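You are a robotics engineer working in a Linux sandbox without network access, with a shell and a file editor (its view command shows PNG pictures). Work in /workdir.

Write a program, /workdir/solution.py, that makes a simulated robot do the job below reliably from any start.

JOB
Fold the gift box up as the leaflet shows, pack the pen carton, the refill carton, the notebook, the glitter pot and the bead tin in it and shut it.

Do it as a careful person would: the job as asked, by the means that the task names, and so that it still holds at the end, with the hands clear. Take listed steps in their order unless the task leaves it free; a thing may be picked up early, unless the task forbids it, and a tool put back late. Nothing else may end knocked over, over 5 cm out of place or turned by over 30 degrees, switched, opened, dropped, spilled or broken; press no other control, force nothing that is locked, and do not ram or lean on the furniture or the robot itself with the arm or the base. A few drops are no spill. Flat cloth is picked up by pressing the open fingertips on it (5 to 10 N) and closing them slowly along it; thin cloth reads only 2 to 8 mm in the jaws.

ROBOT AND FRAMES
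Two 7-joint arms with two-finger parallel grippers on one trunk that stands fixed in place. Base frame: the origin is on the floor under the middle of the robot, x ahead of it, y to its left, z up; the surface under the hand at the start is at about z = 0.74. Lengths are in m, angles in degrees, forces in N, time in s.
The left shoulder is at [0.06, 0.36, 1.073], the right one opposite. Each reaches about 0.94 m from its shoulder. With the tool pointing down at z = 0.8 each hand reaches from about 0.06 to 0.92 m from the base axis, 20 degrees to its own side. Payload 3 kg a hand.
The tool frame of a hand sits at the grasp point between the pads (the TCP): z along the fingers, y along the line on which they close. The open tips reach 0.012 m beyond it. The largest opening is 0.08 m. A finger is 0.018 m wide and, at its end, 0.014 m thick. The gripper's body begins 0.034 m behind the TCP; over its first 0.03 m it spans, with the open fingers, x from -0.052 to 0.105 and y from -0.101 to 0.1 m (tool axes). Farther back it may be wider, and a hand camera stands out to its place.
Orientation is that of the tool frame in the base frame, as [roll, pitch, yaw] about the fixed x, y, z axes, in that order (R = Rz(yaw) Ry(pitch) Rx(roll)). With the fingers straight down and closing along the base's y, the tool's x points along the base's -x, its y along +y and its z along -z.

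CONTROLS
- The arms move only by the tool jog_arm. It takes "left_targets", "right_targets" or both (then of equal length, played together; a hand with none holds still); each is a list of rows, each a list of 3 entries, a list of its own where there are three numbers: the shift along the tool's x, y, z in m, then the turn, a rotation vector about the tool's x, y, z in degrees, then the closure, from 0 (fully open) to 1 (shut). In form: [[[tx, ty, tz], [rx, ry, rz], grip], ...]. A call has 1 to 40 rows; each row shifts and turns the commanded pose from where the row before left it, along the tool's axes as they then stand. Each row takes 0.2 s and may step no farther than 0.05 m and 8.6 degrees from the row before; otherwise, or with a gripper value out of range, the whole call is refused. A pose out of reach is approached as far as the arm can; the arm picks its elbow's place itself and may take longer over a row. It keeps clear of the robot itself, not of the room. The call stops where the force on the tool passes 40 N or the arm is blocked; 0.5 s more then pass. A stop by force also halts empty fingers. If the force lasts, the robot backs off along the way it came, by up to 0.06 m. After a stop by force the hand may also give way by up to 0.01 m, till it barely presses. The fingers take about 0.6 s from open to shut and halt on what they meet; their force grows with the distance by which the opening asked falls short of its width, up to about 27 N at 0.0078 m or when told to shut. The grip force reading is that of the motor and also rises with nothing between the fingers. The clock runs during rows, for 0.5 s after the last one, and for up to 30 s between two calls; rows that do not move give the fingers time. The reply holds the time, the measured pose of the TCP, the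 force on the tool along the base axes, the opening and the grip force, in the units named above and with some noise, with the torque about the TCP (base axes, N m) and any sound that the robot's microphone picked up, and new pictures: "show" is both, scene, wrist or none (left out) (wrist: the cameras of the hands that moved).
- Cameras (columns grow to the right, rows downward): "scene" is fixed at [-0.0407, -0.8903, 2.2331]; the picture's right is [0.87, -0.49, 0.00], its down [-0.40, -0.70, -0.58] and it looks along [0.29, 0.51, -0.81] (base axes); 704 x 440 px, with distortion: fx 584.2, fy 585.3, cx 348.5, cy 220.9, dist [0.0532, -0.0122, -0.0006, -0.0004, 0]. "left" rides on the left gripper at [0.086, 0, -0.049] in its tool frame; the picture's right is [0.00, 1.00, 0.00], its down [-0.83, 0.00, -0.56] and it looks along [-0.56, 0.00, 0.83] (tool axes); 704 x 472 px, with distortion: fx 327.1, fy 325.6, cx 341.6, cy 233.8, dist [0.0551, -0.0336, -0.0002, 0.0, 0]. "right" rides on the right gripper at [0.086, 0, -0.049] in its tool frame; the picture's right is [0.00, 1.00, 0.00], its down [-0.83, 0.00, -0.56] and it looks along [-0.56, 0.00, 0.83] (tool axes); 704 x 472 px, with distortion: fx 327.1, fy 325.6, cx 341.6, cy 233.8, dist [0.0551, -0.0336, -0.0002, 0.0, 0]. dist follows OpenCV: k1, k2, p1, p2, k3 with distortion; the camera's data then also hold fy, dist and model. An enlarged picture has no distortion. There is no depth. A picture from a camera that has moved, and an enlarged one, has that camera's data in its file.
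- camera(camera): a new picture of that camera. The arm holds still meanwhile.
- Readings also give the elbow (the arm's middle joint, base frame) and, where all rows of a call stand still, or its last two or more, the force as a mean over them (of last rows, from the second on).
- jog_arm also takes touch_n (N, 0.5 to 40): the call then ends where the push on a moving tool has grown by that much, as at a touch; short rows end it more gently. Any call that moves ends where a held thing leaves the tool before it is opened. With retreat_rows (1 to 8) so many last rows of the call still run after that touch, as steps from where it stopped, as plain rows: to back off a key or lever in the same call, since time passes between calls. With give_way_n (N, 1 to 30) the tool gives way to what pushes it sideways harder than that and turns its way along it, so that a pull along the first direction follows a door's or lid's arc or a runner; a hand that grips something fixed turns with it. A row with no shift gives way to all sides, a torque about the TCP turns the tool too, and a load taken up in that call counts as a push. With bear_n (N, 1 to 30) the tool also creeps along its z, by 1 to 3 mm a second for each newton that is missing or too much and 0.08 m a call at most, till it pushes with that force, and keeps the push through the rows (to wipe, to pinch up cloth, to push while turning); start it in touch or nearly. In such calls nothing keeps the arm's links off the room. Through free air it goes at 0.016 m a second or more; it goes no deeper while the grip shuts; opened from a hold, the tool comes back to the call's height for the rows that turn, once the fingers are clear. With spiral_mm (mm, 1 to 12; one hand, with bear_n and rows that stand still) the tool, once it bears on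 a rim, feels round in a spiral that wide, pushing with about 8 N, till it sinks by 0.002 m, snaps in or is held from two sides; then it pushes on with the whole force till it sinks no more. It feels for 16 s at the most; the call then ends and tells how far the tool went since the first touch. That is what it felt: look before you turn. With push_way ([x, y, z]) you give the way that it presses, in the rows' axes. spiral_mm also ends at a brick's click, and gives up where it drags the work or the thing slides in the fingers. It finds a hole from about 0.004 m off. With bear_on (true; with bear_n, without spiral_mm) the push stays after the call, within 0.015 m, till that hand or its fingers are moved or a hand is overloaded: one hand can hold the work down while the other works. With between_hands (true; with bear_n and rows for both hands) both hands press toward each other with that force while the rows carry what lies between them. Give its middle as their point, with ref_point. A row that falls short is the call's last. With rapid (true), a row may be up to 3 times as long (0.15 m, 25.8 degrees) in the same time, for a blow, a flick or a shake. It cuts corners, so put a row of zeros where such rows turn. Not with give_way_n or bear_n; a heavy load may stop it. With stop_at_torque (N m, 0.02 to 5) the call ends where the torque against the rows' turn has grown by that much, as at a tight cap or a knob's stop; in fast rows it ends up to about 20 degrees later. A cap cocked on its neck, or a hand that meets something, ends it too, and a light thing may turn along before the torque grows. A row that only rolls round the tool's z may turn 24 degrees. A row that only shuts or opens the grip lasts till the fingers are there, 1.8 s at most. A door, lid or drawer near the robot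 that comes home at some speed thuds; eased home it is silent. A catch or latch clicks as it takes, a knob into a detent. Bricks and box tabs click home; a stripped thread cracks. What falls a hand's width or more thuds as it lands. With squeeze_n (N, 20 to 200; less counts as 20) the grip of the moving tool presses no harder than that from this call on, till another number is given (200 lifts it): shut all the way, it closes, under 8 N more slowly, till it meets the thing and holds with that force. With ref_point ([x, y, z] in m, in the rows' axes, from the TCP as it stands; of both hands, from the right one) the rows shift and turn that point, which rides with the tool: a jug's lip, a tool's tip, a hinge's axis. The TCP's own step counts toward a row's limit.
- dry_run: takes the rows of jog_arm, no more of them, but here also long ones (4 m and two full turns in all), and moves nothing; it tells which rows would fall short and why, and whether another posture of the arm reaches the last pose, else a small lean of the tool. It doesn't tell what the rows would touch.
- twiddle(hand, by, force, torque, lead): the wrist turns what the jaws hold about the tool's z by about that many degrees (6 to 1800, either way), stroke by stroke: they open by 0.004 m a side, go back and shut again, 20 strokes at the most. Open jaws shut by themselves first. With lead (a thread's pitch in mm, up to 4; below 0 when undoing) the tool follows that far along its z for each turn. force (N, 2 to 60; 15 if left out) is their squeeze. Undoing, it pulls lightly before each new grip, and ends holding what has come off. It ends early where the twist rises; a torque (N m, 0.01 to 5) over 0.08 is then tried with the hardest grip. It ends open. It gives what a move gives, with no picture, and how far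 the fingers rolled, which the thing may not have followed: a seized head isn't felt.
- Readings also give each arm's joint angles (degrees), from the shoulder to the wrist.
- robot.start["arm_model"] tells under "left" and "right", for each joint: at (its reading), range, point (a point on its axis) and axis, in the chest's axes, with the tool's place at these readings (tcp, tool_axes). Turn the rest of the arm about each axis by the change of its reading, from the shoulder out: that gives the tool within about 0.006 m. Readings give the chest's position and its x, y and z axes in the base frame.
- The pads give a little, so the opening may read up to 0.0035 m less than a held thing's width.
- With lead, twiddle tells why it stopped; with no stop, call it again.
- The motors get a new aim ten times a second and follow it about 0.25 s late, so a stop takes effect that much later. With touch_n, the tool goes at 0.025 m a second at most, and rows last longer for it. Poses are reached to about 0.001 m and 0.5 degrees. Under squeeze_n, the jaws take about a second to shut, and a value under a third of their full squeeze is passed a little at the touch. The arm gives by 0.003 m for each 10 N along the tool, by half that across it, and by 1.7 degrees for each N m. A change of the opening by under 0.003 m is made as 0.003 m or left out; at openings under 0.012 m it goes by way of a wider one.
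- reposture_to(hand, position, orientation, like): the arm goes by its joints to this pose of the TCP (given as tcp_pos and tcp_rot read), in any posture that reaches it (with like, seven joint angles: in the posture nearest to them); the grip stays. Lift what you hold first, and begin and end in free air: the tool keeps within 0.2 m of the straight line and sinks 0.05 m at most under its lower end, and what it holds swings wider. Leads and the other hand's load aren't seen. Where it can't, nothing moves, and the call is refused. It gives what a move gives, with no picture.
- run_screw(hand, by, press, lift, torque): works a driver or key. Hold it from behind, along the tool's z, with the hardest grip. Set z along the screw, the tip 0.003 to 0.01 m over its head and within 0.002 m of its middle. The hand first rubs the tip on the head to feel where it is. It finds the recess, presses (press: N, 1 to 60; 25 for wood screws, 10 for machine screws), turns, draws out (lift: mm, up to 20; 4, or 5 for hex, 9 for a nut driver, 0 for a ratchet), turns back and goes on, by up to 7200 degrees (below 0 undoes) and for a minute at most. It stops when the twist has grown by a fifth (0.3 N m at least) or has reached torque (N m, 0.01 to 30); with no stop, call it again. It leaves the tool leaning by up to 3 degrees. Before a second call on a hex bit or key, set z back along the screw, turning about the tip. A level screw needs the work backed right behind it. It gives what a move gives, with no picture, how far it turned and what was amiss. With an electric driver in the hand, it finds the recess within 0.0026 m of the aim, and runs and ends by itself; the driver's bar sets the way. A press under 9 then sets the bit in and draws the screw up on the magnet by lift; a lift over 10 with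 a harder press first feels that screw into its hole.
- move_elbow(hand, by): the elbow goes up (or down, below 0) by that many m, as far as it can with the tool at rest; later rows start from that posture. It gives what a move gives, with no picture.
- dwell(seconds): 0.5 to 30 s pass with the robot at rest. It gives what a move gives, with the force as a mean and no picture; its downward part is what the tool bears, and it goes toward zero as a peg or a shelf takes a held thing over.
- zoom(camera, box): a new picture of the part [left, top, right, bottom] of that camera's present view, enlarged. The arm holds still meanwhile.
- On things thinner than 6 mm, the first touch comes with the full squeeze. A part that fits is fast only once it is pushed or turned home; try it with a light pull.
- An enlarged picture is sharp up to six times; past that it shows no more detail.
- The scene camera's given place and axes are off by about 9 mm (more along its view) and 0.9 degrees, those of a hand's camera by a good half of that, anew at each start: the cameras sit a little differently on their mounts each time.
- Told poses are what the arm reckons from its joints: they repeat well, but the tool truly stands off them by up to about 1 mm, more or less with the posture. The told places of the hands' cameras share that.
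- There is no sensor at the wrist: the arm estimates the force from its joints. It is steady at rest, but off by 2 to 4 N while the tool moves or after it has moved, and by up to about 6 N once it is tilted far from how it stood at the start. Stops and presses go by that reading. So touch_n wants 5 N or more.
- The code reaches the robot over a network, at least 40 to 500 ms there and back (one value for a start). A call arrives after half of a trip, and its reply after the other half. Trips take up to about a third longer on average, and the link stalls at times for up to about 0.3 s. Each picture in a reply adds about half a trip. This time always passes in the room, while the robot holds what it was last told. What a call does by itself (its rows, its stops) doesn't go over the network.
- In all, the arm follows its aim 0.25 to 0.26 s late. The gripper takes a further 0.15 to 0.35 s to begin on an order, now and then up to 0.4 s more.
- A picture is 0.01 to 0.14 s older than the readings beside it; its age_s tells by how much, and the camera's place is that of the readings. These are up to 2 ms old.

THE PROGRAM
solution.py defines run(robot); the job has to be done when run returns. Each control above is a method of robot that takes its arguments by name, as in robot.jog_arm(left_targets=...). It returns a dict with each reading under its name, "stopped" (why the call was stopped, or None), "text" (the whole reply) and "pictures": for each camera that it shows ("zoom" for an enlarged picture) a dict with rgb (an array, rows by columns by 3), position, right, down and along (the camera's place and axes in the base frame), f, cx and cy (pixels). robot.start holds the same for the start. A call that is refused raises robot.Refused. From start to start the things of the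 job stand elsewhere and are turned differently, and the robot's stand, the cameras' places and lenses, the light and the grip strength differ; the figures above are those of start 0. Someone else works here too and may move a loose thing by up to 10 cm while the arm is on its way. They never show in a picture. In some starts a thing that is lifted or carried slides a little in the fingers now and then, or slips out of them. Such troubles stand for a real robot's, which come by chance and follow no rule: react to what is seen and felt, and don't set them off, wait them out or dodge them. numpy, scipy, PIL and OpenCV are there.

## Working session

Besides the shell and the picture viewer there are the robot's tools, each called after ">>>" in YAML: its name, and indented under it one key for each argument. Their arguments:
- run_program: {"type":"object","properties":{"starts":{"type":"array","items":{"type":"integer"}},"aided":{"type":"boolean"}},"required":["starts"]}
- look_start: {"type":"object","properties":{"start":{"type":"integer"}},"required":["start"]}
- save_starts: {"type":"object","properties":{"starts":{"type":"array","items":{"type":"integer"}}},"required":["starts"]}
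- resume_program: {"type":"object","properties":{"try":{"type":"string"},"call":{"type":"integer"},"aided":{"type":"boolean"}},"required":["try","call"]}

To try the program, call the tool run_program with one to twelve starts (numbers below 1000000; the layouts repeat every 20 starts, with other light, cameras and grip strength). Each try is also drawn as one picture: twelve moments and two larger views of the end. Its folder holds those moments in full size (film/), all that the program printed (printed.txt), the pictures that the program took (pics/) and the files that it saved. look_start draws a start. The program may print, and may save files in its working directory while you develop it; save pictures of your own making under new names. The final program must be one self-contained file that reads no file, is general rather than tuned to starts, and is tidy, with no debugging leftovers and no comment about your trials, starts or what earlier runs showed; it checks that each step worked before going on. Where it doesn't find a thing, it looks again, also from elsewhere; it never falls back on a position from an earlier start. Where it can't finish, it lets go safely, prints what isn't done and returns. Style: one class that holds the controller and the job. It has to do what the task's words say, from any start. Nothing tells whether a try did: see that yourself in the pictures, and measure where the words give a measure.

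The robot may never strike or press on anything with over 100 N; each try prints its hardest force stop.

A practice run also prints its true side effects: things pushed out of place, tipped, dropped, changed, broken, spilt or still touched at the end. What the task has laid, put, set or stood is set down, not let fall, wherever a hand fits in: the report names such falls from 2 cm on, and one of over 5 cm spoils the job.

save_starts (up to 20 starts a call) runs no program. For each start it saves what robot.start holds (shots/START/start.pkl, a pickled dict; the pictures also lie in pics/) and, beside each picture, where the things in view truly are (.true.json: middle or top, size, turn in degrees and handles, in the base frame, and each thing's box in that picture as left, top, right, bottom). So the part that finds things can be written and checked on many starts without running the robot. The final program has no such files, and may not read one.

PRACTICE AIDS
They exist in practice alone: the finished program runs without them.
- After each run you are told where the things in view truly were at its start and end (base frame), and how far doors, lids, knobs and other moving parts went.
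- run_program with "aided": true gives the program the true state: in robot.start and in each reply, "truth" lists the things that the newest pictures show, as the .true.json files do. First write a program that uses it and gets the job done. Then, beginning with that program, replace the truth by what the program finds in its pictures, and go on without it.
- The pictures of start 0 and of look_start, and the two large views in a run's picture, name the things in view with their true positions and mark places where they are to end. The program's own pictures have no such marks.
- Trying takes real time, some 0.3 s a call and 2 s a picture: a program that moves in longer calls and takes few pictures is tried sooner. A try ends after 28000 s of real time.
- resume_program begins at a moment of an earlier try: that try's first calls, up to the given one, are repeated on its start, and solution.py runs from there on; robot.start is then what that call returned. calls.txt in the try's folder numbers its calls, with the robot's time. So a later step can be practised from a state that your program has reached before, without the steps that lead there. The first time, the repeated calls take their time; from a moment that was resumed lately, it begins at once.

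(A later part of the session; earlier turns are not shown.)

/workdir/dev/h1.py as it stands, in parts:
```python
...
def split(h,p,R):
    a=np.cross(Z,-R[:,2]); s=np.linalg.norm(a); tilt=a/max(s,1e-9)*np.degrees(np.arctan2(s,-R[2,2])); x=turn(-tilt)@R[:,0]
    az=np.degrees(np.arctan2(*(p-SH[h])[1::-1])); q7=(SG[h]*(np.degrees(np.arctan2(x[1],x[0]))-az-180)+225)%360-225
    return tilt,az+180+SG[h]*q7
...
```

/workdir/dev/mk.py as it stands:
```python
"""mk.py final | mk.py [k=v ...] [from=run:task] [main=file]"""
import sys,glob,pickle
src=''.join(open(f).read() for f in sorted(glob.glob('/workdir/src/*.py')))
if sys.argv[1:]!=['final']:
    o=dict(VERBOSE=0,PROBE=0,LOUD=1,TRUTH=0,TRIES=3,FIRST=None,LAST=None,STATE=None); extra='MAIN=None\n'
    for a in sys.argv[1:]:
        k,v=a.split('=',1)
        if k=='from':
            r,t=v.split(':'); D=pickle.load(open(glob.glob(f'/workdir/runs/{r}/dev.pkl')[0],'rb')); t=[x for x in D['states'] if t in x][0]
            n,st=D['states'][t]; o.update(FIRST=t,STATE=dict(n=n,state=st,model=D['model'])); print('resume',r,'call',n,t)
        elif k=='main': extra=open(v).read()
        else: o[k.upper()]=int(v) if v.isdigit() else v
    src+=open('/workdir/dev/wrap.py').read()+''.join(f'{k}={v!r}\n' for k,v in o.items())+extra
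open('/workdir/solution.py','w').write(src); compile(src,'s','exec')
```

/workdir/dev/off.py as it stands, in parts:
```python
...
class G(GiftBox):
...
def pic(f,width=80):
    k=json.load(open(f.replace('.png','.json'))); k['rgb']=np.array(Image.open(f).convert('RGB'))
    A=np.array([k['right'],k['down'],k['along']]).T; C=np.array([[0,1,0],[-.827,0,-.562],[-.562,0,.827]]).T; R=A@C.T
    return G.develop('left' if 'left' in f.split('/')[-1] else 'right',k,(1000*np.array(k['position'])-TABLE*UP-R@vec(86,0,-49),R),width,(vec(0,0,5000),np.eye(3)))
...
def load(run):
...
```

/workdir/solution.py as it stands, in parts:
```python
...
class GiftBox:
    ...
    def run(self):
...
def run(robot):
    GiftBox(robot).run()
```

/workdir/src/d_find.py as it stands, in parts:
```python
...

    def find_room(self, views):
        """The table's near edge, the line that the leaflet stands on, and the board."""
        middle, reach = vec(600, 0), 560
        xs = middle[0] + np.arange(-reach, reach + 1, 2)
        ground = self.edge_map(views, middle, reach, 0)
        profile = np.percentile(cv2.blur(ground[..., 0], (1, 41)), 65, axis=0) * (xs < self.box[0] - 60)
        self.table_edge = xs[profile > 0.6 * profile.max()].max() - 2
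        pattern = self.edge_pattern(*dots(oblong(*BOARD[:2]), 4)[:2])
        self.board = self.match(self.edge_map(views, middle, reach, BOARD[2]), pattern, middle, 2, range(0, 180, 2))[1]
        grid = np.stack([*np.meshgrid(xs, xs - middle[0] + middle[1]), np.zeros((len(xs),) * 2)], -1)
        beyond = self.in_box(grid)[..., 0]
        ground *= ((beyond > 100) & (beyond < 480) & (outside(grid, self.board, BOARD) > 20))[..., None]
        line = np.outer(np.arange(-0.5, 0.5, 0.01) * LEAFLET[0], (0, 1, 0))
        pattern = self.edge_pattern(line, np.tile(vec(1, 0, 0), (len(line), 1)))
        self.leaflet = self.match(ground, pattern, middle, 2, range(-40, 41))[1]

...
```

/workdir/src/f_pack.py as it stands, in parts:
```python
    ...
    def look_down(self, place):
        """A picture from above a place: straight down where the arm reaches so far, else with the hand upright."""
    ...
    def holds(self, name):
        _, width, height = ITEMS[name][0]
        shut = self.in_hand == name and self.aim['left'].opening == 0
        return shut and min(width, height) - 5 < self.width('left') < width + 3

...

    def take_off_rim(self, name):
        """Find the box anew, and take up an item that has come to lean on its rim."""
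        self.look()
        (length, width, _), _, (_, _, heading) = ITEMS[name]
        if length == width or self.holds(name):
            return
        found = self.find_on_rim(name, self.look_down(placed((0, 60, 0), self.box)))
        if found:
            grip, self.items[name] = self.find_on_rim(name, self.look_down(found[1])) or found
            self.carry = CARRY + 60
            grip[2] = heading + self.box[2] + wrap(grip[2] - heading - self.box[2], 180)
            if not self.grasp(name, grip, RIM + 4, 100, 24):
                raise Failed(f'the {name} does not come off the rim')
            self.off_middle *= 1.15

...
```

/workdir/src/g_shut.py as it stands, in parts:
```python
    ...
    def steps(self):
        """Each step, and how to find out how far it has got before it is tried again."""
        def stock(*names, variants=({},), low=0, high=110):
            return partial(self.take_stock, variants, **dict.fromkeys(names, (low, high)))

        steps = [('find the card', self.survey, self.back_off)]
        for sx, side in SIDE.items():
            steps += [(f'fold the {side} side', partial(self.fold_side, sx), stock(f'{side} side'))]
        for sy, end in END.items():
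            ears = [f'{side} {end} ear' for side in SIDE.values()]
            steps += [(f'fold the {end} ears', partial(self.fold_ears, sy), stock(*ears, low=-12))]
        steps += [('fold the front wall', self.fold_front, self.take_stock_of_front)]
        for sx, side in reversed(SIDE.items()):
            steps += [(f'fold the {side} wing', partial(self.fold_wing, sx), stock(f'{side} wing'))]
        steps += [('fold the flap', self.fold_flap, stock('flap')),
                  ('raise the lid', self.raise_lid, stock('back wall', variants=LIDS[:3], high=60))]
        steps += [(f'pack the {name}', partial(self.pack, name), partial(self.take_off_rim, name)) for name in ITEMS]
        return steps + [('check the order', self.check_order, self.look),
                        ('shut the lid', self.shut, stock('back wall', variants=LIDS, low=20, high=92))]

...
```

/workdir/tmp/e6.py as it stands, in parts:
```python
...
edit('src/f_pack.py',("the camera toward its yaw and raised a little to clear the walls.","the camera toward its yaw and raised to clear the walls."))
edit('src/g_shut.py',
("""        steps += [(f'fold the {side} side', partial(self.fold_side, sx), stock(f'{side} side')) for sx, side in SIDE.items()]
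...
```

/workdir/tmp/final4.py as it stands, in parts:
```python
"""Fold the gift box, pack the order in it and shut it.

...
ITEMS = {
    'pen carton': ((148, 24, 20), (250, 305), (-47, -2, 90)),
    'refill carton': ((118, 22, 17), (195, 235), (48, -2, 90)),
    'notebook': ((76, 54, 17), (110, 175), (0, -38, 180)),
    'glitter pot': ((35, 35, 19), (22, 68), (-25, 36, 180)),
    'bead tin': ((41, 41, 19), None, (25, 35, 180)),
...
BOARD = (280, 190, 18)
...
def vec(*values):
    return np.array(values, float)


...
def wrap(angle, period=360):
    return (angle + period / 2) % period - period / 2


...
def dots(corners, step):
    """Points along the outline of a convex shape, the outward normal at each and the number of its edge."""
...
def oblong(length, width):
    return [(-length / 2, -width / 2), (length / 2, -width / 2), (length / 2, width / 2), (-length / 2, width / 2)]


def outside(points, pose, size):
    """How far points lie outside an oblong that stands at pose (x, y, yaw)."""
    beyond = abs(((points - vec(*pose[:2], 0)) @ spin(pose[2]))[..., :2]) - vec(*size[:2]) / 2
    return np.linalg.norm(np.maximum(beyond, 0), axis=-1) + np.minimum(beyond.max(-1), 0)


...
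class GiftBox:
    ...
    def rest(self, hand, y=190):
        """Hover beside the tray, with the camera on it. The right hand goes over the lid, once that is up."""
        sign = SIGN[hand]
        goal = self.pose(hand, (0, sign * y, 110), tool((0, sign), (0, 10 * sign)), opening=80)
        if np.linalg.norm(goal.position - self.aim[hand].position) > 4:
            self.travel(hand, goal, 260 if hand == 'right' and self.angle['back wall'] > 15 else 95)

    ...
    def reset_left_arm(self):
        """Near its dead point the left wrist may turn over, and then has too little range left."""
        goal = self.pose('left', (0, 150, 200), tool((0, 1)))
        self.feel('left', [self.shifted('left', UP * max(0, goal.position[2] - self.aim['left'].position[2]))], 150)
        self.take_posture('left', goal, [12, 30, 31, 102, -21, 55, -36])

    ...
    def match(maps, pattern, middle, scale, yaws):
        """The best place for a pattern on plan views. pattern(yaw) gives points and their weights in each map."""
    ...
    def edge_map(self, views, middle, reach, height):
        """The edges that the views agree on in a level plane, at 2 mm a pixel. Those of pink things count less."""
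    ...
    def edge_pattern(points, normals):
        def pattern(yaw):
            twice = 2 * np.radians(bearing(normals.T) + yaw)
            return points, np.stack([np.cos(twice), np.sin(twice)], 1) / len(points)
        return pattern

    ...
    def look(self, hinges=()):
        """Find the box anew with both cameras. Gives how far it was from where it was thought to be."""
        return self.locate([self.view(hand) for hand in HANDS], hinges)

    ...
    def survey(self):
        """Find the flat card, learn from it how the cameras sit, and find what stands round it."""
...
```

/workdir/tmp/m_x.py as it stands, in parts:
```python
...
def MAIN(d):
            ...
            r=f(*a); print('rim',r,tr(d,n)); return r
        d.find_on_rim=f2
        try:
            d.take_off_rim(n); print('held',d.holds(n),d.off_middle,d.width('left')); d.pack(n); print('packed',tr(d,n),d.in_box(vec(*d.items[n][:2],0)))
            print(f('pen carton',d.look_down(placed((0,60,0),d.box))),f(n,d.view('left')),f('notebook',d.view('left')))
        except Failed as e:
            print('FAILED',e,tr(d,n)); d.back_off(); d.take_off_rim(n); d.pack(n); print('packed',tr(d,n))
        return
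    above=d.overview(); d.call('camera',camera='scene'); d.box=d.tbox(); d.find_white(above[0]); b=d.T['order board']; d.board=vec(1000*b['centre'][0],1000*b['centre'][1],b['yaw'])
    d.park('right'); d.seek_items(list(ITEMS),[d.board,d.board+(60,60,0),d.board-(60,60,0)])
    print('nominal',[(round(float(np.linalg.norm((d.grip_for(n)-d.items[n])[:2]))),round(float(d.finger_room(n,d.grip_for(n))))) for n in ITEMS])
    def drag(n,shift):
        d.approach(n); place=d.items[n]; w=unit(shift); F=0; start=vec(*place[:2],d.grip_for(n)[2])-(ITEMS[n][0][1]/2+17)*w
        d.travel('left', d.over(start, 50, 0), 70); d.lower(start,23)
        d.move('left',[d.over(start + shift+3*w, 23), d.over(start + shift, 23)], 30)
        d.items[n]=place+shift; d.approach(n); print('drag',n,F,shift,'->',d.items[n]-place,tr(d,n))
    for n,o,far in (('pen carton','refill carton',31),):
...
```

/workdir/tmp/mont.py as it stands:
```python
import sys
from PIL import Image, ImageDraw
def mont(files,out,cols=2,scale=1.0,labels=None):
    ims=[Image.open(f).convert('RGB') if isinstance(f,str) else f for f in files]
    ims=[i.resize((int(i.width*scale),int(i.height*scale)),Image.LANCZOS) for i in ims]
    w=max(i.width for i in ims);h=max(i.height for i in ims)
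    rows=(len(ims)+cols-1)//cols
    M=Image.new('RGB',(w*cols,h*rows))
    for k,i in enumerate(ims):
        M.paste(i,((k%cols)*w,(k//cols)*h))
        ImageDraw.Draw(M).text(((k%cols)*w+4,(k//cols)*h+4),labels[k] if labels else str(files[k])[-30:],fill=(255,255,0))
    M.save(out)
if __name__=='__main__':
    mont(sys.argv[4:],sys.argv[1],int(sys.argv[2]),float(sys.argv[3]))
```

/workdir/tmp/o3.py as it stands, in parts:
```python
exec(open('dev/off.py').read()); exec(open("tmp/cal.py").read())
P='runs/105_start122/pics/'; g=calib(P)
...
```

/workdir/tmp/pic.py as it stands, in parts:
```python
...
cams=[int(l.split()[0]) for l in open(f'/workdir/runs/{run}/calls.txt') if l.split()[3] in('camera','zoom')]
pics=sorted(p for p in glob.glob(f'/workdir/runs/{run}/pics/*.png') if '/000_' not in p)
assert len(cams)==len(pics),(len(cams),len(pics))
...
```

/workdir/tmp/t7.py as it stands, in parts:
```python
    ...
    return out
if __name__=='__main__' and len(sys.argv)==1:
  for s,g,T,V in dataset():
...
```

```bash
cd /workdir && cat > tmp/t9.py <<'E'
exec(open('dev/off.py').read())
from multiprocessing import Pool
cv2.setNumThreads(1)
def truth(L):
    T={}
    for f in glob.glob(f'shots/{L}/pics/*.true.json'):
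        for t in json.load(open(f))['things']: T[t['name']]=t
    return T
def one(d):
    s=int(d.split('start')[1]); T=truth(s%20)
    fs=sorted(f for f in glob.glob(d+'/pics/*.png') if 'scene' not in f and '/000_' not in f and f.split('/')[-1][:3].isdigit() and f.split('/')[-1][3]=='_')[:8]; V=[pic(f) for f in fs]
    b=T['gift box']; g=G(); g.box=vec(b['centre'][0]*1000,b['centre'][1]*1000,wrap(b['yaw']+180))
    o=T.get('order board'); tr=vec(*o['centre'][:2])*1000 if o else vec(0,0)
    middle,reach=vec(600,0),560; xs=middle[0]+np.arange(-reach,reach+1,2)
    ground=g.edge_map(V,middle,reach,0); profile=np.percentile(cv2.blur(ground[...,0],(1,41)),65,axis=0)*(xs<g.box[0]-60); edge=xs[profile>.6*profile.max()].max()-2
    pattern=g.edge_pattern(*dots(oblong(*BOARD[:2]),4)[:2]); E=g.edge_map(V,middle,reach,BOARD[2])
    grid=np.stack([*np.meshgrid(xs,xs-600),np.zeros((len(xs),)*2)],-1)
    out=f'{s:4d} L{s%20:2d} edge {edge:.0f} true {tr}'
    for M in (1,(grid[...,:1]>edge+12)):
        sc,p=g.match(E*M,pattern,middle,2,range(0,180,4)); out+=f' | {sc:.2f} err {np.linalg.norm(p[:2]-tr):.0f}'
    far=(outside(grid,p,BOARD)>25)[...,None]
    sc,p=g.match(E*M*far,pattern,middle,2,range(0,180,4)); out+=f' | rest {sc:.2f} {p}'
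    return out
if __name__=='__main__':
    ds=sorted(d for r in sys.argv[1:] for d in glob.glob(f'runs/{r}_start*'))
    with Pool(2) as P:
        for o in P.imap(one,ds): print(o,flush=True)
E
time python3 tmp/t9.py 129 122 117
```

```text
 150 L10 edge 418 true [587. 245.] | 0.71 err 6 | 0.71 err 6 | rest 0.29 [ 880. -284.   88.]
 151 L11 edge 416 true [0. 0.] | 0.41 err 429 | 0.31 err 862 | rest 0.28 [710. 430.  56.]
 153 L13 edge 408 true [0. 0.] | 0.41 err 737 | 0.41 err 737 | rest 0.28 [936.  62.  92.]
 154 L14 edge 416 true [710. 249.] | 0.58 err 9 | 0.58 err 9 | rest 0.36 [ 926. -180.   76.]
 155 L15 edge 266 true [540. 195.] | 0.66 err 4 | 0.66 err 4 | rest 0.30 [ 678. -144.   96.]
 156 L16 edge 142 true [536. 233.] | 0.49 err 8 | 0.49 err 8 | rest 0.33 [450. 452.   0.]
 158 L18 edge 414 true [0. 0.] | 0.59 err 665 | 0.59 err 665 | rest 0.37 [928.  -8. 104.]
 159 L19 edge 210 true [539. 183.] | 0.61 err 7 | 0.61 err 7 | rest 0.37 [ 666. -214.   96.]
 161 L 1 edge 222 true [432. 219.] | 0.51 err 11 | 0.51 err 11 | rest 0.28 [454. 406.   0.]
 162 L 2 edge 320 true [528. 325.] | 0.39 err 1 | 0.39 err 1 | rest 0.27 [1108.   94.   12.]
 167 L 7 edge 320 true [527. 268.] | 0.62 err 7 | 0.62 err 7 | rest 0.26 [ 824. -190.   84.]
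 169 L 9 edge 318 true [468. 334.] | 0.70 err 2 | 0.66 err 4 | rest 0.33 [790.  88. 112.]
 152 L12 edge 420 true [0. 0.] | 0.59 err 811 | 0.59 err 811 | rest 0.32 [728.  36.  96.]
 157 L17 edge 322 true [491. 283.] | 0.49 err 10 | 0.49 err 10 | rest 0.34 [ 860. -134.   96.]
 160 L 0 edge 318 true [518. 306.] | 0.62 err 4 | 0.62 err 4 | rest 0.29 [876.  -6.  84.]
 163 L 3 edge 368 true [604. 227.] | 0.50 err 3 | 0.50 err 3 | rest 0.34 [830. -98.  88.]
 164 L 4 edge 268 true [471. 152.] | 0.71 err 2 | 0.71 err 2 | rest 0.32 [ 786. -132.   76.]
 165 L 5 edge 314 true [559. 319.] | 0.60 err 6 | 0.60 err 6 | rest 0.25 [810. -10. 100.]
 166 L 6 edge 316 true [601. 260.] | 0.52 err 7 | 0.52 err 7 | rest 0.33 [ 880. -114.   88.]
 168 L 8 edge 264 true [437. 324.] | 0.64 err 8 | 0.64 err 8 | rest 0.35 [ 788. -128.   76.]
 175 L15 edge 266 true [540. 195.] | 0.54 err 4 | 0.54 err 4 | rest 0.32 [ 674. -138.   96.]
 179 L19 edge 218 true [539. 183.] | 0.60 err 4 | 0.60 err 4 | rest 0.37 [ 670. -212.   96.]
 187 L 7 edge 324 true [527. 268.] | 0.49 err 9 | 0.49 err 9 | rest 0.28 [1042. -236.    0.]
 189 L 9 edge 312 true [468. 334.] | 0.56 err 4 | 0.51 err 4 | rest 0.37 [832. -52. 108.]
 190 L10 edge 412 true [587. 245.] | 0.56 err 10 | 0.56 err 10 | rest 0.25 [ 868. -278.   84.]
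 191 L11 edge 408 true [0. 0.] | 0.35 err 457 | 0.30 err 858 | rest 0.27 [694. 412.  56.]
 192 L12 edge 418 true [0. 0.] | 0.48 err 814 | 0.48 err 814 | rest 0.38 [936. -68.  96.]
 194 L14 edge 414 true [710. 249.] | 0.44 err 4 | 0.44 err 4 | rest 0.35 [ 928. -186.   76.]
 195 L15 edge 268 true [540. 195.] | 0.52 err 7 | 0.52 err 7 | rest 0.27 [ 678. -146.   92.]
 197 L17 edge 316 true [491. 283.] | 0.78 err 5 | 0.78 err 5 | rest 0.43 [ 860. -128.   96.]
 198 L18 edge 408 true [0. 0.] | 0.53 err 650 | 0.53 err 650 | rest 0.34 [944. -90. 104.]
 199 L19 edge 218 true [539. 183.] | 0.48 err 6 | 0.48 err 6 | rest 0.33 [ 680. -214.   96.]
 200 L 0 edge 310 true [518. 306.] | 0.56 err 6 | 0.56 err 6 | rest 0.25 [888.   6.  84.]
 201 L 1 edge 210 true [432. 219.] | 0.49 err 10 | 0.49 err 10 | rest 0.33 [442. 400.   0.]
 203 L 3 edge 366 true [604. 227.] | 0.52 err 4 | 0.52 err 4 | rest 0.26 [ 832. -238.   88.]
 206 L 6 edge 318 true [601. 260.] | 0.70 err 4 | 0.70 err 4 | rest 0.35 [ 876. -112.   88.]
real	1m30.660s
user	2m51.778s
sys	0m6.503s
```

```bash
cd /workdir && grep -n "def reset_left_arm" -A14 src/b_move.py; grep -n "def rest" -A10 src/b_move.py; grep -n "def park" -A12 src/b_move.py;  grep -n "def travel" -A42 src/b_move.py; grep -n "def fold_side" -A26 src/e_job.py; grep -n "def hold" -A30 src/*.py | cut -d- -f2- | head -60; ls runs/129_start199; grep -n -i "stop" runs/129_start199/calls.txt
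```

```text
175:    def reset_left_arm(self):
176-        """Near its dead point the left wrist may turn over, and then has too little range left."""
177-        goal = self.pose('left', (0, 150, 200), tool((0, 1)))
178-        self.feel('left', [self.shifted('left', UP * max(0, goal.position[2] - self.aim['left'].position[2]))], 150)
179-        self.take_posture('left', goal, [12, 30, 31, 102, -21, 55, -36])
180-
181-    def lift_left_elbow(self):
182-        """With its hand leaning outward, the left arm would drop its elbow and swing it out toward the wall."""
183-        self.by_joints('move_elbow', 'left', by=0.1)
184-
185-    def hold(self, hand, spot, lean=0, push=31):
186-        """Press the card on the table with the open finger tips, after a last look from just above it."""
187-        if self.held == (hand, spot):
188-            return
189-        last, before = self.held or (hand, (np.inf, np.inf))
144:    def rest(self, hand, y=190):
145-        """Hover beside the tray, with the camera on it. The right hand goes over the lid, once that is up."""
146-        sign = SIGN[hand]
147-        goal = self.pose(hand, (0, sign * y, 110), tool((0, sign), (0, 10 * sign)), opening=80)
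148-        if np.linalg.norm(goal.position - self.aim[hand].position) > 4:
149-            self.travel(hand, goal, 260 if hand == 'right' and self.angle['back wall'] > 15 else 95)
150-
151-    def park(self, hand):
152-        self.travel(hand, Pose(vec(500, 370 * SIGN[hand] - 70, 300), tool((-1, 0)), None), 200)
153-
154-    def by_joints(self, control, hand, **arguments):
151:    def park(self, hand):
152-        self.travel(hand, Pose(vec(500, 370 * SIGN[hand] - 70, 300), tool((-1, 0)), None), 200)
153-
154-    def by_joints(self, control, hand, **arguments):
155-        """Change the posture of an arm whose hand is in free air."""
156-        reply = self.call(control, hand=hand, **arguments)
157-        self.settle(hand)
158-        if reply['stopped']:
159-            raise Failed(reply['stopped'])
160-
161-    def take_posture(self, hand, goal, like):
162-        """Go to a pose in free air, in the posture that is nearest to the given joint angles."""
163-        position = (goal.position + TABLE * UP) / 1000
118:    def travel(self, hand, goal, height=95, speed=250):
119-        """Go up to a height, across, and down to a pose in free air."""
120-        start = self.aim[hand]
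121-        (tilt0, yaw0), (tilt1, yaw1) = (self.wrist_turn(hand, *pose[:2]) for pose in (start, goal))
122-        top0, top1 = (vec(*pose.position[:2], max(pose.position[2], height)) for pose in (start, goal))
123-        count = 1 + int(max(np.linalg.norm(top1 - top0) / (0.18 * speed),
124-                            np.hypot(yaw1 - yaw0, np.linalg.norm(tilt1 - tilt0)) / 8))
125-        way = [Pose(top0, start.axes, None)]
126-        for k in [*np.arange(1, count + 1) / count, 1]:
127-            axes = turn(tilt0 + k * (tilt1 - tilt0)) @ tool(along(yaw0 + k * (yaw1 - yaw0)))
128-            way.append(Pose(top0 + k * (top1 - top0), axes, goal.opening))
129-        for above in (60, 45, 30, 15, 0):
130-            if above <= top1[2] - goal.position[2]:
131-                way.append(goal._replace(position=goal.position + above * UP))
132-        self.move(hand, way, speed, 42)
133-
134-    def settle(self, hand):
135-        """In free air, take the measured pose for the commanded one where a stop has set them apart."""
136-        position, axes = self.measured(hand)
137-        aim = self.aim[hand]
138-        if np.linalg.norm(position - aim.position) > 2.5 or np.linalg.norm(axes - aim.axes) > 0.035:
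139-            self.aim[hand] = Pose(position, axes, aim.opening)
140-
141-    def wait(self, seconds):
142-        self.call('dwell', seconds=seconds)
143-
144-    def rest(self, hand, y=190):
145-        """Hover beside the tray, with the camera on it. The right hand goes over the lid, once that is up."""
146-        sign = SIGN[hand]
147-        goal = self.pose(hand, (0, sign * y, 110), tool((0, sign), (0, 10 * sign)), opening=80)
148-        if np.linalg.norm(goal.position - self.aim[hand].position) > 4:
149-            self.travel(hand, goal, 260 if hand == 'right' and self.angle['back wall'] > 15 else 95)
150-
151-    def park(self, hand):
152-        self.travel(hand, Pose(vec(500, 370 * SIGN[hand] - 70, 300), tool((-1, 0)), None), 200)
153-
154-    def by_joints(self, control, hand, **arguments):
155-        """Change the posture of an arm whose hand is in free air."""
156-        reply = self.call(control, hand=hand, **arguments)
157-        self.settle(hand)
158-        if reply['stopped']:
159-            raise Failed(reply['stopped'])
160-
208:    def fold_side(self, sx):
209-        hand = 'right' if sx > 0 else 'left'
210-        y = SIGN[hand]
211-        if sx > 0:
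212-            self.make_room('far side')
213-        pad = Pad(hand, (91.5 * sx, (68 - 2 * sx) * y), (sx, 0), (0, y))
214-        holds = ((22 * sx, -68 * y), 22), ((38, -80), 10) if sx < 0 else ((-16, 80), 0)
215-        self.stand_up(f'{SIDE[sx]} side', pad, 47.5, holds, 148, 76, stiffening=16, back=8)
216-        self.angle.update({f'{SIDE[sx]} {end} ear': -11 for end in END.values()})
217-        self.rest(hand)
218-
219-    def turn_ear(self, hand, sx, sy):
220-        """Sweep an ear into the tray with the outer finger."""
221-        name = f'{SIDE[sx]} {END[sy]} ear'
222-        rise, inward = vec(sx * along(86)[0], 0, along(86)[1]), vec(-sx * along(86)[1], 0, along(86)[0])
223-        root, end, axes = vec(91.5 * sx, 93.3 * sy, HALF), vec(0, sy, 0), tool((0, sy), (0, 12 * sy))
224-        corners = np.array([(x, np.sign(axes[0, 1] * sx) * (25 + y), -z) for x in (-9, 9)
225-                            for y, z in ((0, 0), (0, 16), (14, 0), (22, 32))]) @ axes.T
226-        way = []
227-        for angle in [*range(-36, 160, 12), 160]:
228-            cos, sin = along(angle)
229-            face, tips = sin * end - cos * inward, root + 20 * rise + 38 * (cos * end + sin * inward)
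230-            tips, level = vec(tips[0] - 32 * sx, tips[1], 15), unit(face * (1, 1, 0))
231-            tips += level * (HALF - ((tips + corners - root) @ face).min()) / (level @ face)
232-            way.append(self.pose(hand, tips, axes, opening=50))
233-        self.travel(hand, way[max(0, int(self.angle[name] // 12))], 75)
234-        self.move(hand, way[max(0, int(self.angle[name] // 12)):], 80)
src/b_move.py:185:    def hold(self, hand, spot, lean=0, push=31):
186-        """Press the card on the table with the open finger tips, after a last look from just above it."""
187-        if self.held == (hand, spot):
188-            return
189-        last, before = self.held or (hand, (np.inf, np.inf))
190-        height = 25 if np.linalg.norm(np.subtract(spot, before)) < 45 else 95
191-        self.let_go()
192-        if last != hand:
193-            self.rest(last)
194-        axes, point = tool((0, SIGN[hand]), (0, lean * SIGN[hand])), (9 * (lean > 0), 0, 12)
195-
196-        def at(z, force=0):
197-            return self.pose(hand, (*spot, z), axes, point, 80, -force * UP)
198-
199-        for _ in range(3):
200-            self.travel(hand, at(25), height)
201-            if self.look() < 8:
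202-                break
203-        idle = self.force(hand)[2]
204-        self.held = hand, spot
205-        self.move(hand, [at(12)], 60)
206-        self.move(hand, [at(3.2), at(3.2, 0.8 * push)], 20)
207-        self.move(hand, [at(3.2, 1.8 * push - (self.force(hand)[2] - idle))], 20)
208-        if self.force(hand)[2] - idle < 0.6 * push:
209-            raise Failed('the hand does not bear on the card')
210-
211-    def let_go(self):
212-        if self.held:
213-            hand, self.held = self.held[0], None
214-            position, axes = self.measured(hand)
215-            self.move(hand, [Pose(position + 10 * UP, axes, None)], 30)
-
src/f_pack.py:91:    def holds(self, name):
92-        _, width, height = ITEMS[name][0]
93-        shut = self.in_hand == name and self.aim['left'].opening == 0
94-        return shut and min(width, height) - 5 < self.width('left') < width + 3
95-
96-    def grasp(self, name, grip, z, above, spare):
97-        """Come down round an item with the fingers spare mm wider than it, and shut them. Tells whether it is held."""
98-        opening = ITEMS[name][0][1] + spare
99-        self.travel('left', self.over(grip, above, opening), above)
100-        if self.lower(grip, z) < 4:
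101-            self.in_hand, self.off_middle = name, (grip - self.items[name])[:2] @ along(grip[2])
102-            self.move('left', [self.over(grip, z, 0)] * 4)
103-        if not self.holds(name):
104-            self.move('left', [self.shifted('left', 0, opening)] * 3 + [self.over(grip, above)], 80)
105-            self.settle('left')
106-        return self.holds(name)
107-
108-    def pick(self, name):
109-        """Take an item up or, where the fingers find no room beside it, make some."""
110-        grip, self.carry = self.grip_for(name), CARRY
111-        room, z = self.finger_room(name, grip), self.floor_at(self.items[name]) + GRIP
112-        if room > -2 and self.grasp(name, grip, z, 62, np.clip(12 + 2 * room, 8, 16)):
113-            return
114-        view = self.look_down(self.items[name])
115-        for other, place in self.items.items():
116-            if np.linalg.norm((place - self.items[name])[:2]) < 160:
117-                self.spot_item(other, view, place, 60)
118-        better = self.grip_for(name)
calls.txt
film
film.png
pics
printed.txt
solution.py
```

```bash
cd /workdir && python3 - <<'E'
p='src/d_find.py'; s=open(p).read()
i=s.index("    def find_room(self, views):"); j=s.index("        grid = np.stack([*np.meshgrid(xs, xs - middle[0] + middle[1])")
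new='''    def find_board(self, views):
        """Score and place of the board that the items lie on: on the table, to the left of the box."""
        middle, reach = vec(600, 300), 400
        edges, steps = self.edge_map(views, middle, reach, BOARD[2]), np.arange(-reach, reach + 1, 2)
        edges[:, middle[0] + steps < self.table_edge + 12] = 0
        edges[middle[1] + steps < self.box[1] + 60] = 0
        return self.match(edges, self.edge_pattern(*dots(oblong(*BOARD[:2]), 4)[:2]), middle, 2, range(0, 180, 2))

    def seek_board(self, views):
        """Find the board. Where it does not stand out in these views, look down on that side of the table."""
        score, self.board = self.find_board(views)
        if score < 0.45:
            self.board = self.find_board(views + [self.look_down(vec(600, 330))])[1]
            self.reset_left_arm()
            self.rest('left')

    def find_room(self, views):
        """The table's near edge, the board, and the line that the leaflet stands on."""
        middle, reach = vec(600, 0), 560
        xs = middle[0] + np.arange(-reach, reach + 1, 2)
        ground = self.edge_map(views, middle, reach, 0)
        profile = np.percentile(cv2.blur(ground[..., 0], (1, 41)), 65, axis=0) * (xs < self.box[0] - 60)
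        self.table_edge = xs[profile > 0.6 * profile.max()].max() - 2
        self.seek_board(views)
'''
open(p,'w').write(s[:i]+new+s[j:])
p='src/f_pack.py'; s=open(p).read()
a='''        self.look()
        (length, width, _), _, (_, _, heading) = ITEMS[name]
        if length == width or self.holds(name):
            return
'''
print(a in s)
E
grep -n "def look\b" -A14 src/*.py | cut -d- -f2-
cat > tmp/t10.py <<'E'
exec(open('tmp/t9.py').read().split("def one")[0])
def one(d):
    s=int(d.split('start')[1]); T=truth(s%20)
    al=sorted(f for f in glob.glob(d+'/pics/*.png') if 'scene' not in f and '/000_' not in f); V=[pic(f) for f in al[:8]]
    down=[f for f in al[8:] if 'left' in f and json.load(open(f[:-3]+'json'))['along'][2]<-.999 and json.load(open(f[:-3]+'json'))['position'][2]>1.05]
    b=T['gift box']; g=G(); g.box=vec(b['centre'][0]*1000,b['centre'][1]*1000,wrap(b['yaw']+180)); g.table_edge=np.array([410,410,410,410,410,410,410,410,410,410,410,410,410,410,410,0,0,0,410,0])[s%20]*(s%20>9)
    out=f'{s} L{s%20}'
    for W in (V,V+[pic(down[0])],[pic(down[0])]) if down else (V,):
        sc,p=g.find_board(W); out+=f' | {sc:.2f} {p}'
    return out+(' from '+str(json.load(open(down[0][:-3]+'json'))['position']) if down else '')
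if __name__=='__main__':
    ds=[d for r in sys.argv[1:] for d in glob.glob(f'runs/*_start{r}')]
    with Pool(2) as P:
        for o in P.imap(one,ds): print(o,flush=True)
E
time python3 tmp/t10.py 151 191 153 162 194 192 199 164 156
```

```text
True
src/e_job.py:4:    def look(self, hinges=()):
5-        """Find the box anew with both cameras. Gives how far it was from where it was thought to be."""
6-        return self.locate([self.view(hand) for hand in HANDS], hinges)
7-
8-    def locate(self, views, hinges=()):
9-        before, angles = self.box, dict(self.angle)
10-        self.fit(views, hinges)
11-        count, share = self.agreement(views)
12-        if share < 0.6 and not self.held:
13-            near = self.box, self.angle
14-            self.box, self.angle = before, angles
15-            self.seek_box(views, 120, 30)
16-            self.fit(views, hinges, reaches=(14, 8, 4, 2.5))
17-            if self.agreement(views)[0] < 1.3 * count + 10:
18-                self.box, self.angle = near
151 L11 | 0.29 [708. 428.  58.]
191 L11 | 0.33 [564. 540.   0.] | 0.36 [704. 422.  56.] | 0.32 [716. 352. 144.] from [0.3213, 0.2571, 1.0898]
153 L13 | 0.45 [636. 368.  30.] | 0.47 [652. 368.  28.] | 0.73 [654. 366.  28.] from [0.6451, 0.3292, 1.0897]
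162 L2 | 0.41 [462. 486.   0.] | 0.44 [524. 322.  32.] | 0.53 [534. 326.  32.] from [0.5289, 0.2943, 1.0874]
194 L14 | 0.44 [712. 246.   0.]
192 L12 | 0.48 [752. 312.   4.]
199 L19 | 0.48 [538. 178.   6.] | 0.50 [540. 182.   8.] | 0.81 [542. 186.   8.] from [0.5375, 0.1544, 1.0881]
164 L4 | 0.71 [472. 150.  28.] | 0.71 [472. 152.  28.] | 0.88 [474. 156.  28.] from [0.4727, 0.1249, 1.0881]
156 L16 | 0.51 [528. 232.   2.] | 0.47 [528. 240.   2.] | 0.78 [534. 238.   2.] from [0.5334, 0.1993, 1.0904]
real	0m18.370s
user	0m31.283s
sys	0m1.192s
```

```bash
cd /workdir && python3 - <<'E'
p='src/d_find.py'; s=open(p).read()
i=s.index("    def seek_board(self, views):"); j=s.index("    def find_room")
s=s[:i]+'''    def seek_board(self, score=0):
        """Unless the board has been seen clearly, look down on that side of the table."""
        for place in ((600, 330), (450, 250)):
            if score < 0.45:
                found = self.find_board([self.look_down(place)])
                if found[0] > score:
                    score, self.board = found
                self.reset_left_arm()
                self.rest('left')

'''+s[j:]
s=s.replace("""        self.seek_board(views)
""","""        score, self.board = self.find_board(views)
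        self.seek_board(score)
""")
open(p,'w').write(s)
p='src/f_pack.py'; s=open(p).read()
a='''    def take_off_rim(self, name):
        """Find the box anew, and take up an item that has come to lean on its rim."""
        self.look()
        (length, width, _), _, (_, _, heading) = ITEMS[name]
        if length == width or self.holds(name):
            return
        found'''
b='''    def take_stock_of_item(self, name):
        """Find the box anew, and the board too if the item has not been seen on it."""
        self.look()
        if name not in self.items:
            self.seek_board()
        elif ITEMS[name][0][0] > ITEMS[name][0][1] and not self.holds(name):
            self.take_off_rim(name)

    def take_off_rim(self, name):
        """Take up an oblong item if it has come to lean on the tray's rim."""
        heading = ITEMS[name][2][2]
        found'''
assert a in s; open(p,'w').write(s.replace(a,b))
p='src/g_shut.py'; s=open(p).read()
a="""        steps += [(f'pack the {name}', partial(self.pack, name), partial(self.take_off_rim, name)) for name in ITEMS]
"""
b="""        for name in ITEMS:
            steps += [(f'pack the {name}', partial(self.pack, name), partial(self.take_stock_of_item, name))]
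"""
assert a in s; open(p,'w').write(s.replace(a,b))
E
cat > tmp/b_bd.py <<'E'
def MAIN(d):
    d.task='x'; f=d.find_board
    def f2(v):
        r=f(v); print('board',len(v),round(r[0],2),r[1],d.now['time_s']); return r
    d.find_board=f2
    d.survey(); o=d.T.get('order board'); print('true',o and (o['centre'],o['yaw']),'edge',d.table_edge,'leaflet',d.leaflet,d.now['left_joint angles'])
    d.seek_board(); print(d.now['left_joint angles'])
E
python3 tmp/mk_roll.py tmp/b_bd.py; sed -n 28,36p src/a_head.py
```

```text
# name: (length, width, height), hues of its rim (None: grey), its place in the box and the bearing of the camera there
ITEMS = {
    'pen carton': ((148, 24, 20), (250, 305), (-47, -2, 90)),
    'refill carton': ((118, 22, 17), (195, 235), (48, -2, 90)),
    'notebook': ((76, 54, 17), (110, 175), (0, -38, 180)),
    'glitter pot': ((35, 35, 19), (22, 68), (-25, 36, 180)),
    'bead tin': ((41, 41, 19), None, (25, 35, 180)),
}
OFF_TABLE = (7, 16)  # the fold from which a panel is swept and no longer pried: at first, and after a sweep has missed
```

>>> run_program:
  starts: [191,162,199]
  aided: true

```text
start 191: the program ran to its end; ended at 73 s after 29 calls; force stops 0; side effects: none; picture: runs/130_start191/film.png
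truly, at the start (base frame, m): gift box middle [0.559, -0.073, 0.741], turned -169.0 degrees; pen carton middle [0.821, 0.299, 0.768], turned -127.0 degrees; gift box inside top [0.559, -0.075, 0.743], turned -169.0 degrees; refill carton middle [0.78, 0.339, 0.766], turned -124.0 degrees; notebook middle [0.726, 0.423, 0.766], turned -121.0 degrees; glitter pot middle [0.693, 0.333, 0.767], turned -125.0 degrees; bead tin middle [0.632, 0.376, 0.767], turned -125.0 degrees; gift box left side middle [0.673, -0.052, 0.741], turned to 0.0 degrees (shut 90.0, open 0.0); gift box left front ear middle [0.65, 0.068, 0.741], turned to -0.0 degrees (shut 90.0, open 0.0); gift box leaflet middle [0.876, -0.053, 0.873], turned -96.0 degrees; gift box front wall middle [0.536, 0.045, 0.741], turned to -0.0 degrees (shut 90.0, open 0.0); gift box wall top middle [0.531, 0.072, 0.741], turned to -0.0 degrees (shut 90.0, open 0.0); gift box inner wall middle [0.526, 0.099, 0.741], turned to 0.0 degrees (shut 90.0, open 0.0); gift box left back ear middle [0.695, -0.17, 0.741], turned to 0.0 degrees (shut 90.0, open 0.0); gift box back wall middle [0.581, -0.192, 0.741], turned to -0.0 degrees (shut 90.0, open 0.0); gift box right side middle [0.445, -0.095, 0.741], turned to 0.0 degrees (shut 90.0, open 0.0)
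truly, at the end (base frame, m): gift box middle [0.559, -0.073, 0.741], turned -169.0 degrees; pen carton middle [0.821, 0.299, 0.768], turned -127.0 degrees; gift box inside top [0.559, -0.075, 0.743], turned -169.0 degrees; refill carton middle [0.78, 0.339, 0.766], turned -124.0 degrees; notebook middle [0.726, 0.423, 0.766], turned -121.0 degrees; glitter pot middle [0.693, 0.333, 0.767], turned -125.0 degrees; bead tin middle [0.632, 0.376, 0.767], turned -125.0 degrees; gift box inner wall middle [0.526, 0.099, 0.741], turned to 0.0 degrees (shut 90.0, open 0.0); gift box lid middle [0.603, -0.306, 0.741], turned to 0.0 degrees (shut 90.0, open 0.0); gift box wall top middle [0.531, 0.072, 0.741], turned to -0.0 degrees (shut 90.0, open 0.0); gift box back wall middle [0.581, -0.192, 0.741], turned to -0.0 degrees (shut 90.0, open 0.0); gift box front wall middle [0.536, 0.045, 0.741], turned to -0.0 degrees (shut 90.0, open 0.0); gift box right lid wing middle [0.5, -0.329, 0.741], turned to 0.0 degrees (shut 90.0, open 0.0); gift box left lid wing middle [0.708, -0.289, 0.741], turned to 0.0 degrees (shut 90.0, open 0.0); gift box right front ear middle [0.423, 0.025, 0.741], turned to -0.0 degrees (shut 90.0, open 0.0); gift box right back ear middle [0.468, -0.213, 0.741], turned to 0.0 degrees (shut 90.0, open 0.0)
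truly, parts that move: gift box left side turns from 90 (shut) to 0 (open) degrees: 0 at the start, 0 to 0 on the way, 0 at the end; gift box left front ear turns from 90 (shut) to 0 (open) degrees: -0 at the start, -0 to -0 on the way, -0 at the end; gift box front wall turns from 90 (shut) to 0 (open) degrees: -0 at the start, -0 to -0 on the way, -0 at the end; gift box wall top turns from 90 (shut) to 0 (open) degrees: -0 at the start, -0 to -0 on the way, -0 at the end; gift box inner wall turns from 90 (shut) to 0 (open) degrees: 0 at the start, 0 to 0 on the way, 0 at the end; gift box left back ear turns from 90 (shut) to 0 (open) degrees: 0 at the start, 0 to 0 on the way, 0 at the end; gift box back wall turns from 90 (shut) to 0 (open) degrees: -0 at the start, -0 to -0 on the way, -0 at the end; gift box right side turns from 90 (shut) to 0 (open) degrees: 0 at the start, 0 to 0 on the way, 0 at the end
board 8 0.35 [730. 358. 144.] 44.7
board 1 0.9 [734. 358. 146.] 51.1
true ([0.735, 0.358, 0.749], -125.0) edge 414.0 leaflet [784. -40.  -5.] [10.7, 15.0, 16.2, 137.6, 10.3, 22.1, -62.1]
board 1 0.9 [734. 358. 146.] 66.5
[10.9, 15.1, 16.1, 137.4, 9.9, 22.2, -61.5]
end 264 MB 29 73 rt 68

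start 162: the program ran to its end; ended at 63 s after 24 calls; force stops 0; side effects: none; picture: runs/130_start162/film.png
truly, at the start (base frame, m): gift box middle [0.554, -0.027, 0.741], turned 166.0 degrees; pen carton middle [0.619, 0.377, 0.768], turned -62.0 degrees; gift box inside top [0.554, -0.029, 0.743], turned 166.0 degrees; refill carton middle [0.565, 0.357, 0.766], turned -59.0 degrees; notebook middle [0.465, 0.343, 0.766], turned -56.0 degrees; glitter pot middle [0.533, 0.276, 0.767], turned -60.0 degrees; bead tin middle [0.469, 0.238, 0.767], turned -60.0 degrees; gift box left side middle [0.667, -0.056, 0.741], turned to 0.0 degrees (shut 90.0, open 0.0); gift box left front ear middle [0.697, 0.063, 0.741], turned to -0.0 degrees (shut 90.0, open 0.0); gift box front wall middle [0.584, 0.09, 0.741], turned to -0.0 degrees (shut 90.0, open 0.0); gift box wall top middle [0.591, 0.116, 0.741], turned to -0.0 degrees (shut 90.0, open 0.0); gift box leaflet middle [0.881, -0.066, 0.873], turned -76.0 degrees; gift box inner wall middle [0.597, 0.143, 0.741], turned to 0.0 degrees (shut 90.0, open 0.0); gift box left back ear middle [0.637, -0.172, 0.741], turned to 0.0 degrees (shut 90.0, open 0.0); gift box back wall middle [0.525, -0.144, 0.741], turned to -0.0 degrees (shut 90.0, open 0.0); gift box right side middle [0.442, 0.001, 0.741], turned to 0.0 degrees (shut 90.0, open 0.0)
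truly, at the end (base frame, m): gift box middle [0.554, -0.027, 0.741], turned 166.0 degrees; pen carton middle [0.619, 0.377, 0.768], turned -62.0 degrees; gift box inside top [0.554, -0.029, 0.743], turned 166.0 degrees; refill carton middle [0.565, 0.357, 0.766], turned -59.0 degrees; notebook middle [0.465, 0.343, 0.766], turned -56.0 degrees; glitter pot middle [0.533, 0.276, 0.767], turned -60.0 degrees; bead tin middle [0.469, 0.238, 0.767], turned -60.0 degrees; gift box inner wall middle [0.597, 0.143, 0.741], turned to 0.0 degrees (shut 90.0, open 0.0); gift box wall top middle [0.591, 0.116, 0.741], turned to -0.0 degrees (shut 90.0, open 0.0); gift box lid middle [0.496, -0.256, 0.741], turned to 0.0 degrees (shut 90.0, open 0.0); gift box front wall middle [0.584, 0.09, 0.741], turned to -0.0 degrees (shut 90.0, open 0.0); gift box back wall middle [0.525, -0.144, 0.741], turned to -0.0 degrees (shut 90.0, open 0.0); gift box left lid wing middle [0.598, -0.285, 0.741], turned to 0.0 degrees (shut 90.0, open 0.0); gift box right lid wing middle [0.393, -0.233, 0.741], turned to 0.0 degrees (shut 90.0, open 0.0); gift box left front ear middle [0.697, 0.063, 0.741], turned to -0.0 degrees (shut 90.0, open 0.0); gift box left back ear middle [0.637, -0.172, 0.741], turned to 0.0 degrees (shut 90.0, open 0.0)
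truly, parts that move: gift box left side turns from 90 (shut) to 0 (open) degrees: 0 at the start, 0 to 0 on the way, 0 at the end; gift box left front ear turns from 90 (shut) to 0 (open) degrees: -0 at the start, -0 to -0 on the way, -0 at the end; gift box front wall turns from 90 (shut) to 0 (open) degrees: -0 at the start, -0 to -0 on the way, -0 at the end; gift box wall top turns from 90 (shut) to 0 (open) degrees: -0 at the start, -0 to -0 on the way, -0 at the end; gift box inner wall turns from 90 (shut) to 0 (open) degrees: 0 at the start, 0 to 0 on the way, 0 at the end; gift box left back ear turns from 90 (shut) to 0 (open) degrees: 0 at the start, 0 to 0 on the way, 0 at the end; gift box back wall turns from 90 (shut) to 0 (open) degrees: -0 at the start, -0 to -0 on the way, -0 at the end; gift box right side turns from 90 (shut) to 0 (open) degrees: 0 at the start, 0 to 0 on the way, 0 at the end
board 8 0.54 [528. 324.  30.] 44.7
true ([0.528, 0.325, 0.749], -60.0) edge 318.0 leaflet [794. -90.  14.] [-31.8, 34.6, 50.1, 121.5, -26.6, 37.6, -69.0]
board 1 0.76 [528. 326.  30.] 56.8
[-23.2, 30.4, 41.8, 121.6, -17.2, 35.9, -75.7]
end 265 MB 24 63 rt 65

start 199: the program ran to its end; ended at 61 s after 24 calls; force stops 0; side effects: none; picture: runs/130_start199/film.png
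truly, at the start (base frame, m): gift box middle [0.36, -0.163, 0.741], turned -174.0 degrees; pen carton middle [0.435, 0.169, 0.768], turned 96.0 degrees; gift box inside top [0.36, -0.165, 0.743], turned -174.0 degrees; refill carton middle [0.493, 0.167, 0.766], turned 99.0 degrees; notebook middle [0.591, 0.142, 0.766], turned 102.0 degrees; glitter pot middle [0.553, 0.231, 0.767], turned 98.0 degrees; bead tin middle [0.627, 0.242, 0.767], turned 98.0 degrees; gift box leaflet middle [0.701, -0.287, 0.873], turned -84.0 degrees; order board middle [0.539, 0.184, 0.749], turned 98.0 degrees; gift box left side middle [0.475, -0.151, 0.741], turned to 0.0 degrees (shut 90.0, open 0.0); gift box left back ear middle [0.487, -0.271, 0.741], turned to 0.0 degrees (shut 90.0, open 0.0); gift box left front ear middle [0.462, -0.029, 0.741], turned to -0.0 degrees (shut 90.0, open 0.0); gift box left lid wing middle [0.489, -0.39, 0.741], turned to 0.0 degrees (shut 90.0, open 0.0); gift box back wall middle [0.372, -0.283, 0.741], turned to -0.0 degrees (shut 90.0, open 0.0); gift box front wall middle [0.347, -0.043, 0.741], turned to -0.0 degrees (shut 90.0, open 0.0); gift box lid middle [0.384, -0.398, 0.741], turned to 0.0 degrees (shut 90.0, open 0.0)
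truly, at the end (base frame, m): gift box middle [0.36, -0.163, 0.741], turned -174.0 degrees; pen carton middle [0.435, 0.169, 0.768], turned 96.0 degrees; gift box inside top [0.36, -0.165, 0.743], turned -174.0 degrees; refill carton middle [0.493, 0.167, 0.766], turned 99.0 degrees; notebook middle [0.591, 0.142, 0.766], turned 102.0 degrees; glitter pot middle [0.553, 0.231, 0.767], turned 98.0 degrees; bead tin middle [0.627, 0.242, 0.767], turned 98.0 degrees; gift box inner wall middle [0.342, 0.011, 0.741], turned to 0.0 degrees (shut 90.0, open 0.0); gift box lid middle [0.384, -0.398, 0.741], turned to 0.0 degrees (shut 90.0, open 0.0); gift box wall top middle [0.344, -0.016, 0.741], turned to -0.0 degrees (shut 90.0, open 0.0); gift box back wall middle [0.372, -0.283, 0.741], turned to -0.0 degrees (shut 90.0, open 0.0); gift box front wall middle [0.347, -0.043, 0.741], turned to -0.0 degrees (shut 90.0, open 0.0); gift box right lid wing middle [0.279, -0.412, 0.741], turned to 0.0 degrees (shut 90.0, open 0.0); gift box left lid wing middle [0.489, -0.39, 0.741], turned to 0.0 degrees (shut 90.0, open 0.0); gift box right front ear middle [0.232, -0.053, 0.741], turned to -0.0 degrees (shut 90.0, open 0.0); gift box right back ear middle [0.257, -0.294, 0.741], turned to 0.0 degrees (shut 90.0, open 0.0)
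truly, parts that move: gift box left side turns from 90 (shut) to 0 (open) degrees: 0 at the start, 0 to 0 on the way, 0 at the end; gift box left back ear turns from 90 (shut) to 0 (open) degrees: 0 at the start, 0 to 0 on the way, 0 at the end; gift box left front ear turns from 90 (shut) to 0 (open) degrees: -0 at the start, -0 to -0 on the way, -0 at the end; gift box left lid wing turns from 90 (shut) to 0 (open) degrees: 0 at the start, 0 to 0 on the way, 0 at the end; gift box back wall turns from 90 (shut) to 0 (open) degrees: -0 at the start, -0 to -0 on the way, -0 at the end; gift box front wall turns from 90 (shut) to 0 (open) degrees: -0 at the start, -0 to -0 on the way, -0 at the end; gift box lid turns from 90 (shut) to 0 (open) degrees: 0 at the start, 0 to 0 on the way, 0 at the end; gift box inner wall turns from 90 (shut) to 0 (open) degrees: 0 at the start, 0 to 0 on the way, 0 at the end
board 8 0.69 [538. 184.   8.] 39.1
true ([0.539, 0.184, 0.749], 98.0) edge 216.0 leaflet [ 604. -296.    6.] [-16.2, 7.9, 62.4, 155.7, -3.3, 12.7, -35.6]
board 1 0.7 [540. 184.   8.] 52.0
[40.7, 3.7, 10.4, 154.6, 18.9, 14.4, -50.6]
end 265 MB 24 61 rt 63
```

```bash
cd /workdir && python3 dev/mk.py final && awk 'length>120' solution.py | wc -l && cp solution.py tmp/final5.py && grep -n "def fold_front" -A52 src/e_job.py; cat > tmp/last.py <<'E'
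import sys,glob,json,subprocess
fs=[]
for d in sorted(glob.glob(f'runs/{sys.argv[1]}_start*')):
    c=[f for f in sorted(glob.glob(d+'/pics/*_left.json')) if json.load(open(f))['along'][2]<-.999 and json.load(open(f))['position'][2]>1.05]
    fs.append(c[-1][:-4]+'png')
subprocess.run(['python3','tmp/mont.py','tmp/m.png','4','0.5']+fs)
E
python3 tmp/last.py 129
```

```text
0
336:    def fold_front(self):
337-        pad = Pad('left', (0, 96.5), (0, 1), (-1, 0))
338-        if self.angle['front wall'] < 70:
339-            self.hold('right', (0, -78))
340-            if self.angle['front wall'] < 35:
341-                self.raise_front(pad)
342-            if self.angle['wall top'] + self.angle['inner wall'] < 85:
343-                self.roll_front(pad)
344-            else:
345-                self.drag_front(pad)
346-            self.latch(pad)
347-            self.angle.update(TRUED, **LATCHED)
348-            self.take_stock_of_front()
349-        if self.angle['front wall'] < 70:
350-            raise Failed('the tabs of the inner wall do not hold')
351-        self.angle.update(TRUED, **LATCHED)
352-
353-    def fold_wing(self, sx):
354-        self.make_room(f'{SIDE[sx]} wing')
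355-        pad = Pad('right', (87 * sx, -290), (sx, 0), (0, -1))
356-        self.stand_up(f'{SIDE[sx]} wing', pad, 39.5, (((10 * sx, -165), 23), ((-16 * sx, -168), 10)), 153, 86)
357-
358-    def fold_flap(self):
359-        """Crease the flap only so far that it stays springy: its rub on the inner wall keeps the lid down."""
360-        def at(spot, push=(0, 0), over=False):
361-            return self.pose('right', (0, -327.6 - spot[0], spot[1]), tool((0, -1), (0, -14)), (-9, 0, 12), 50,
362-                             vec(0, -push[0], push[1]))
363-
364-        self.swing_elbow_out()
365-        self.hold('left', (0, -180), 10)
366-        swept = False
367-        for _ in range(9):
368-            if self.angle['flap'] >= 55:
369-                return
370-            swept = bool(self.angle['flap'] >= OFF_TABLE[swept])
371-            if swept:
372-                self.sweep('flap', at, 'right', 39.4, 112, overhang=0.25)
373-            else:
374-                self.pry('flap', Pad('right', (0, -327.6), (0, -1), (-1, 0)), 39.4, 44, 50)
375-        raise Failed('the flap does not stand up')
376-
377-    def raise_lid(self):
378-        """Crease the back wall and the lid, and leave the lid leaning open."""
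379-        pad, flap = Pad('right', (0, -96.5), (0, -1), (-1, 0)), self.angle['flap']
380-        if self.angle['back wall'] >= 25:
381-            return
382-        self.make_room('lid')
383-        self.hold('left', (0, 50), push=18)
384-
385-        def pinch(total, opening, above=0):
386-            fold = min(total / 2, 22)
387-            spot = on_card((48, total - fold), (183.1, fold), (22 + above, flap), off=0)
388-            return self.at(pad, spot, opening=opening, y=0, lean=90 - total - flap)
```

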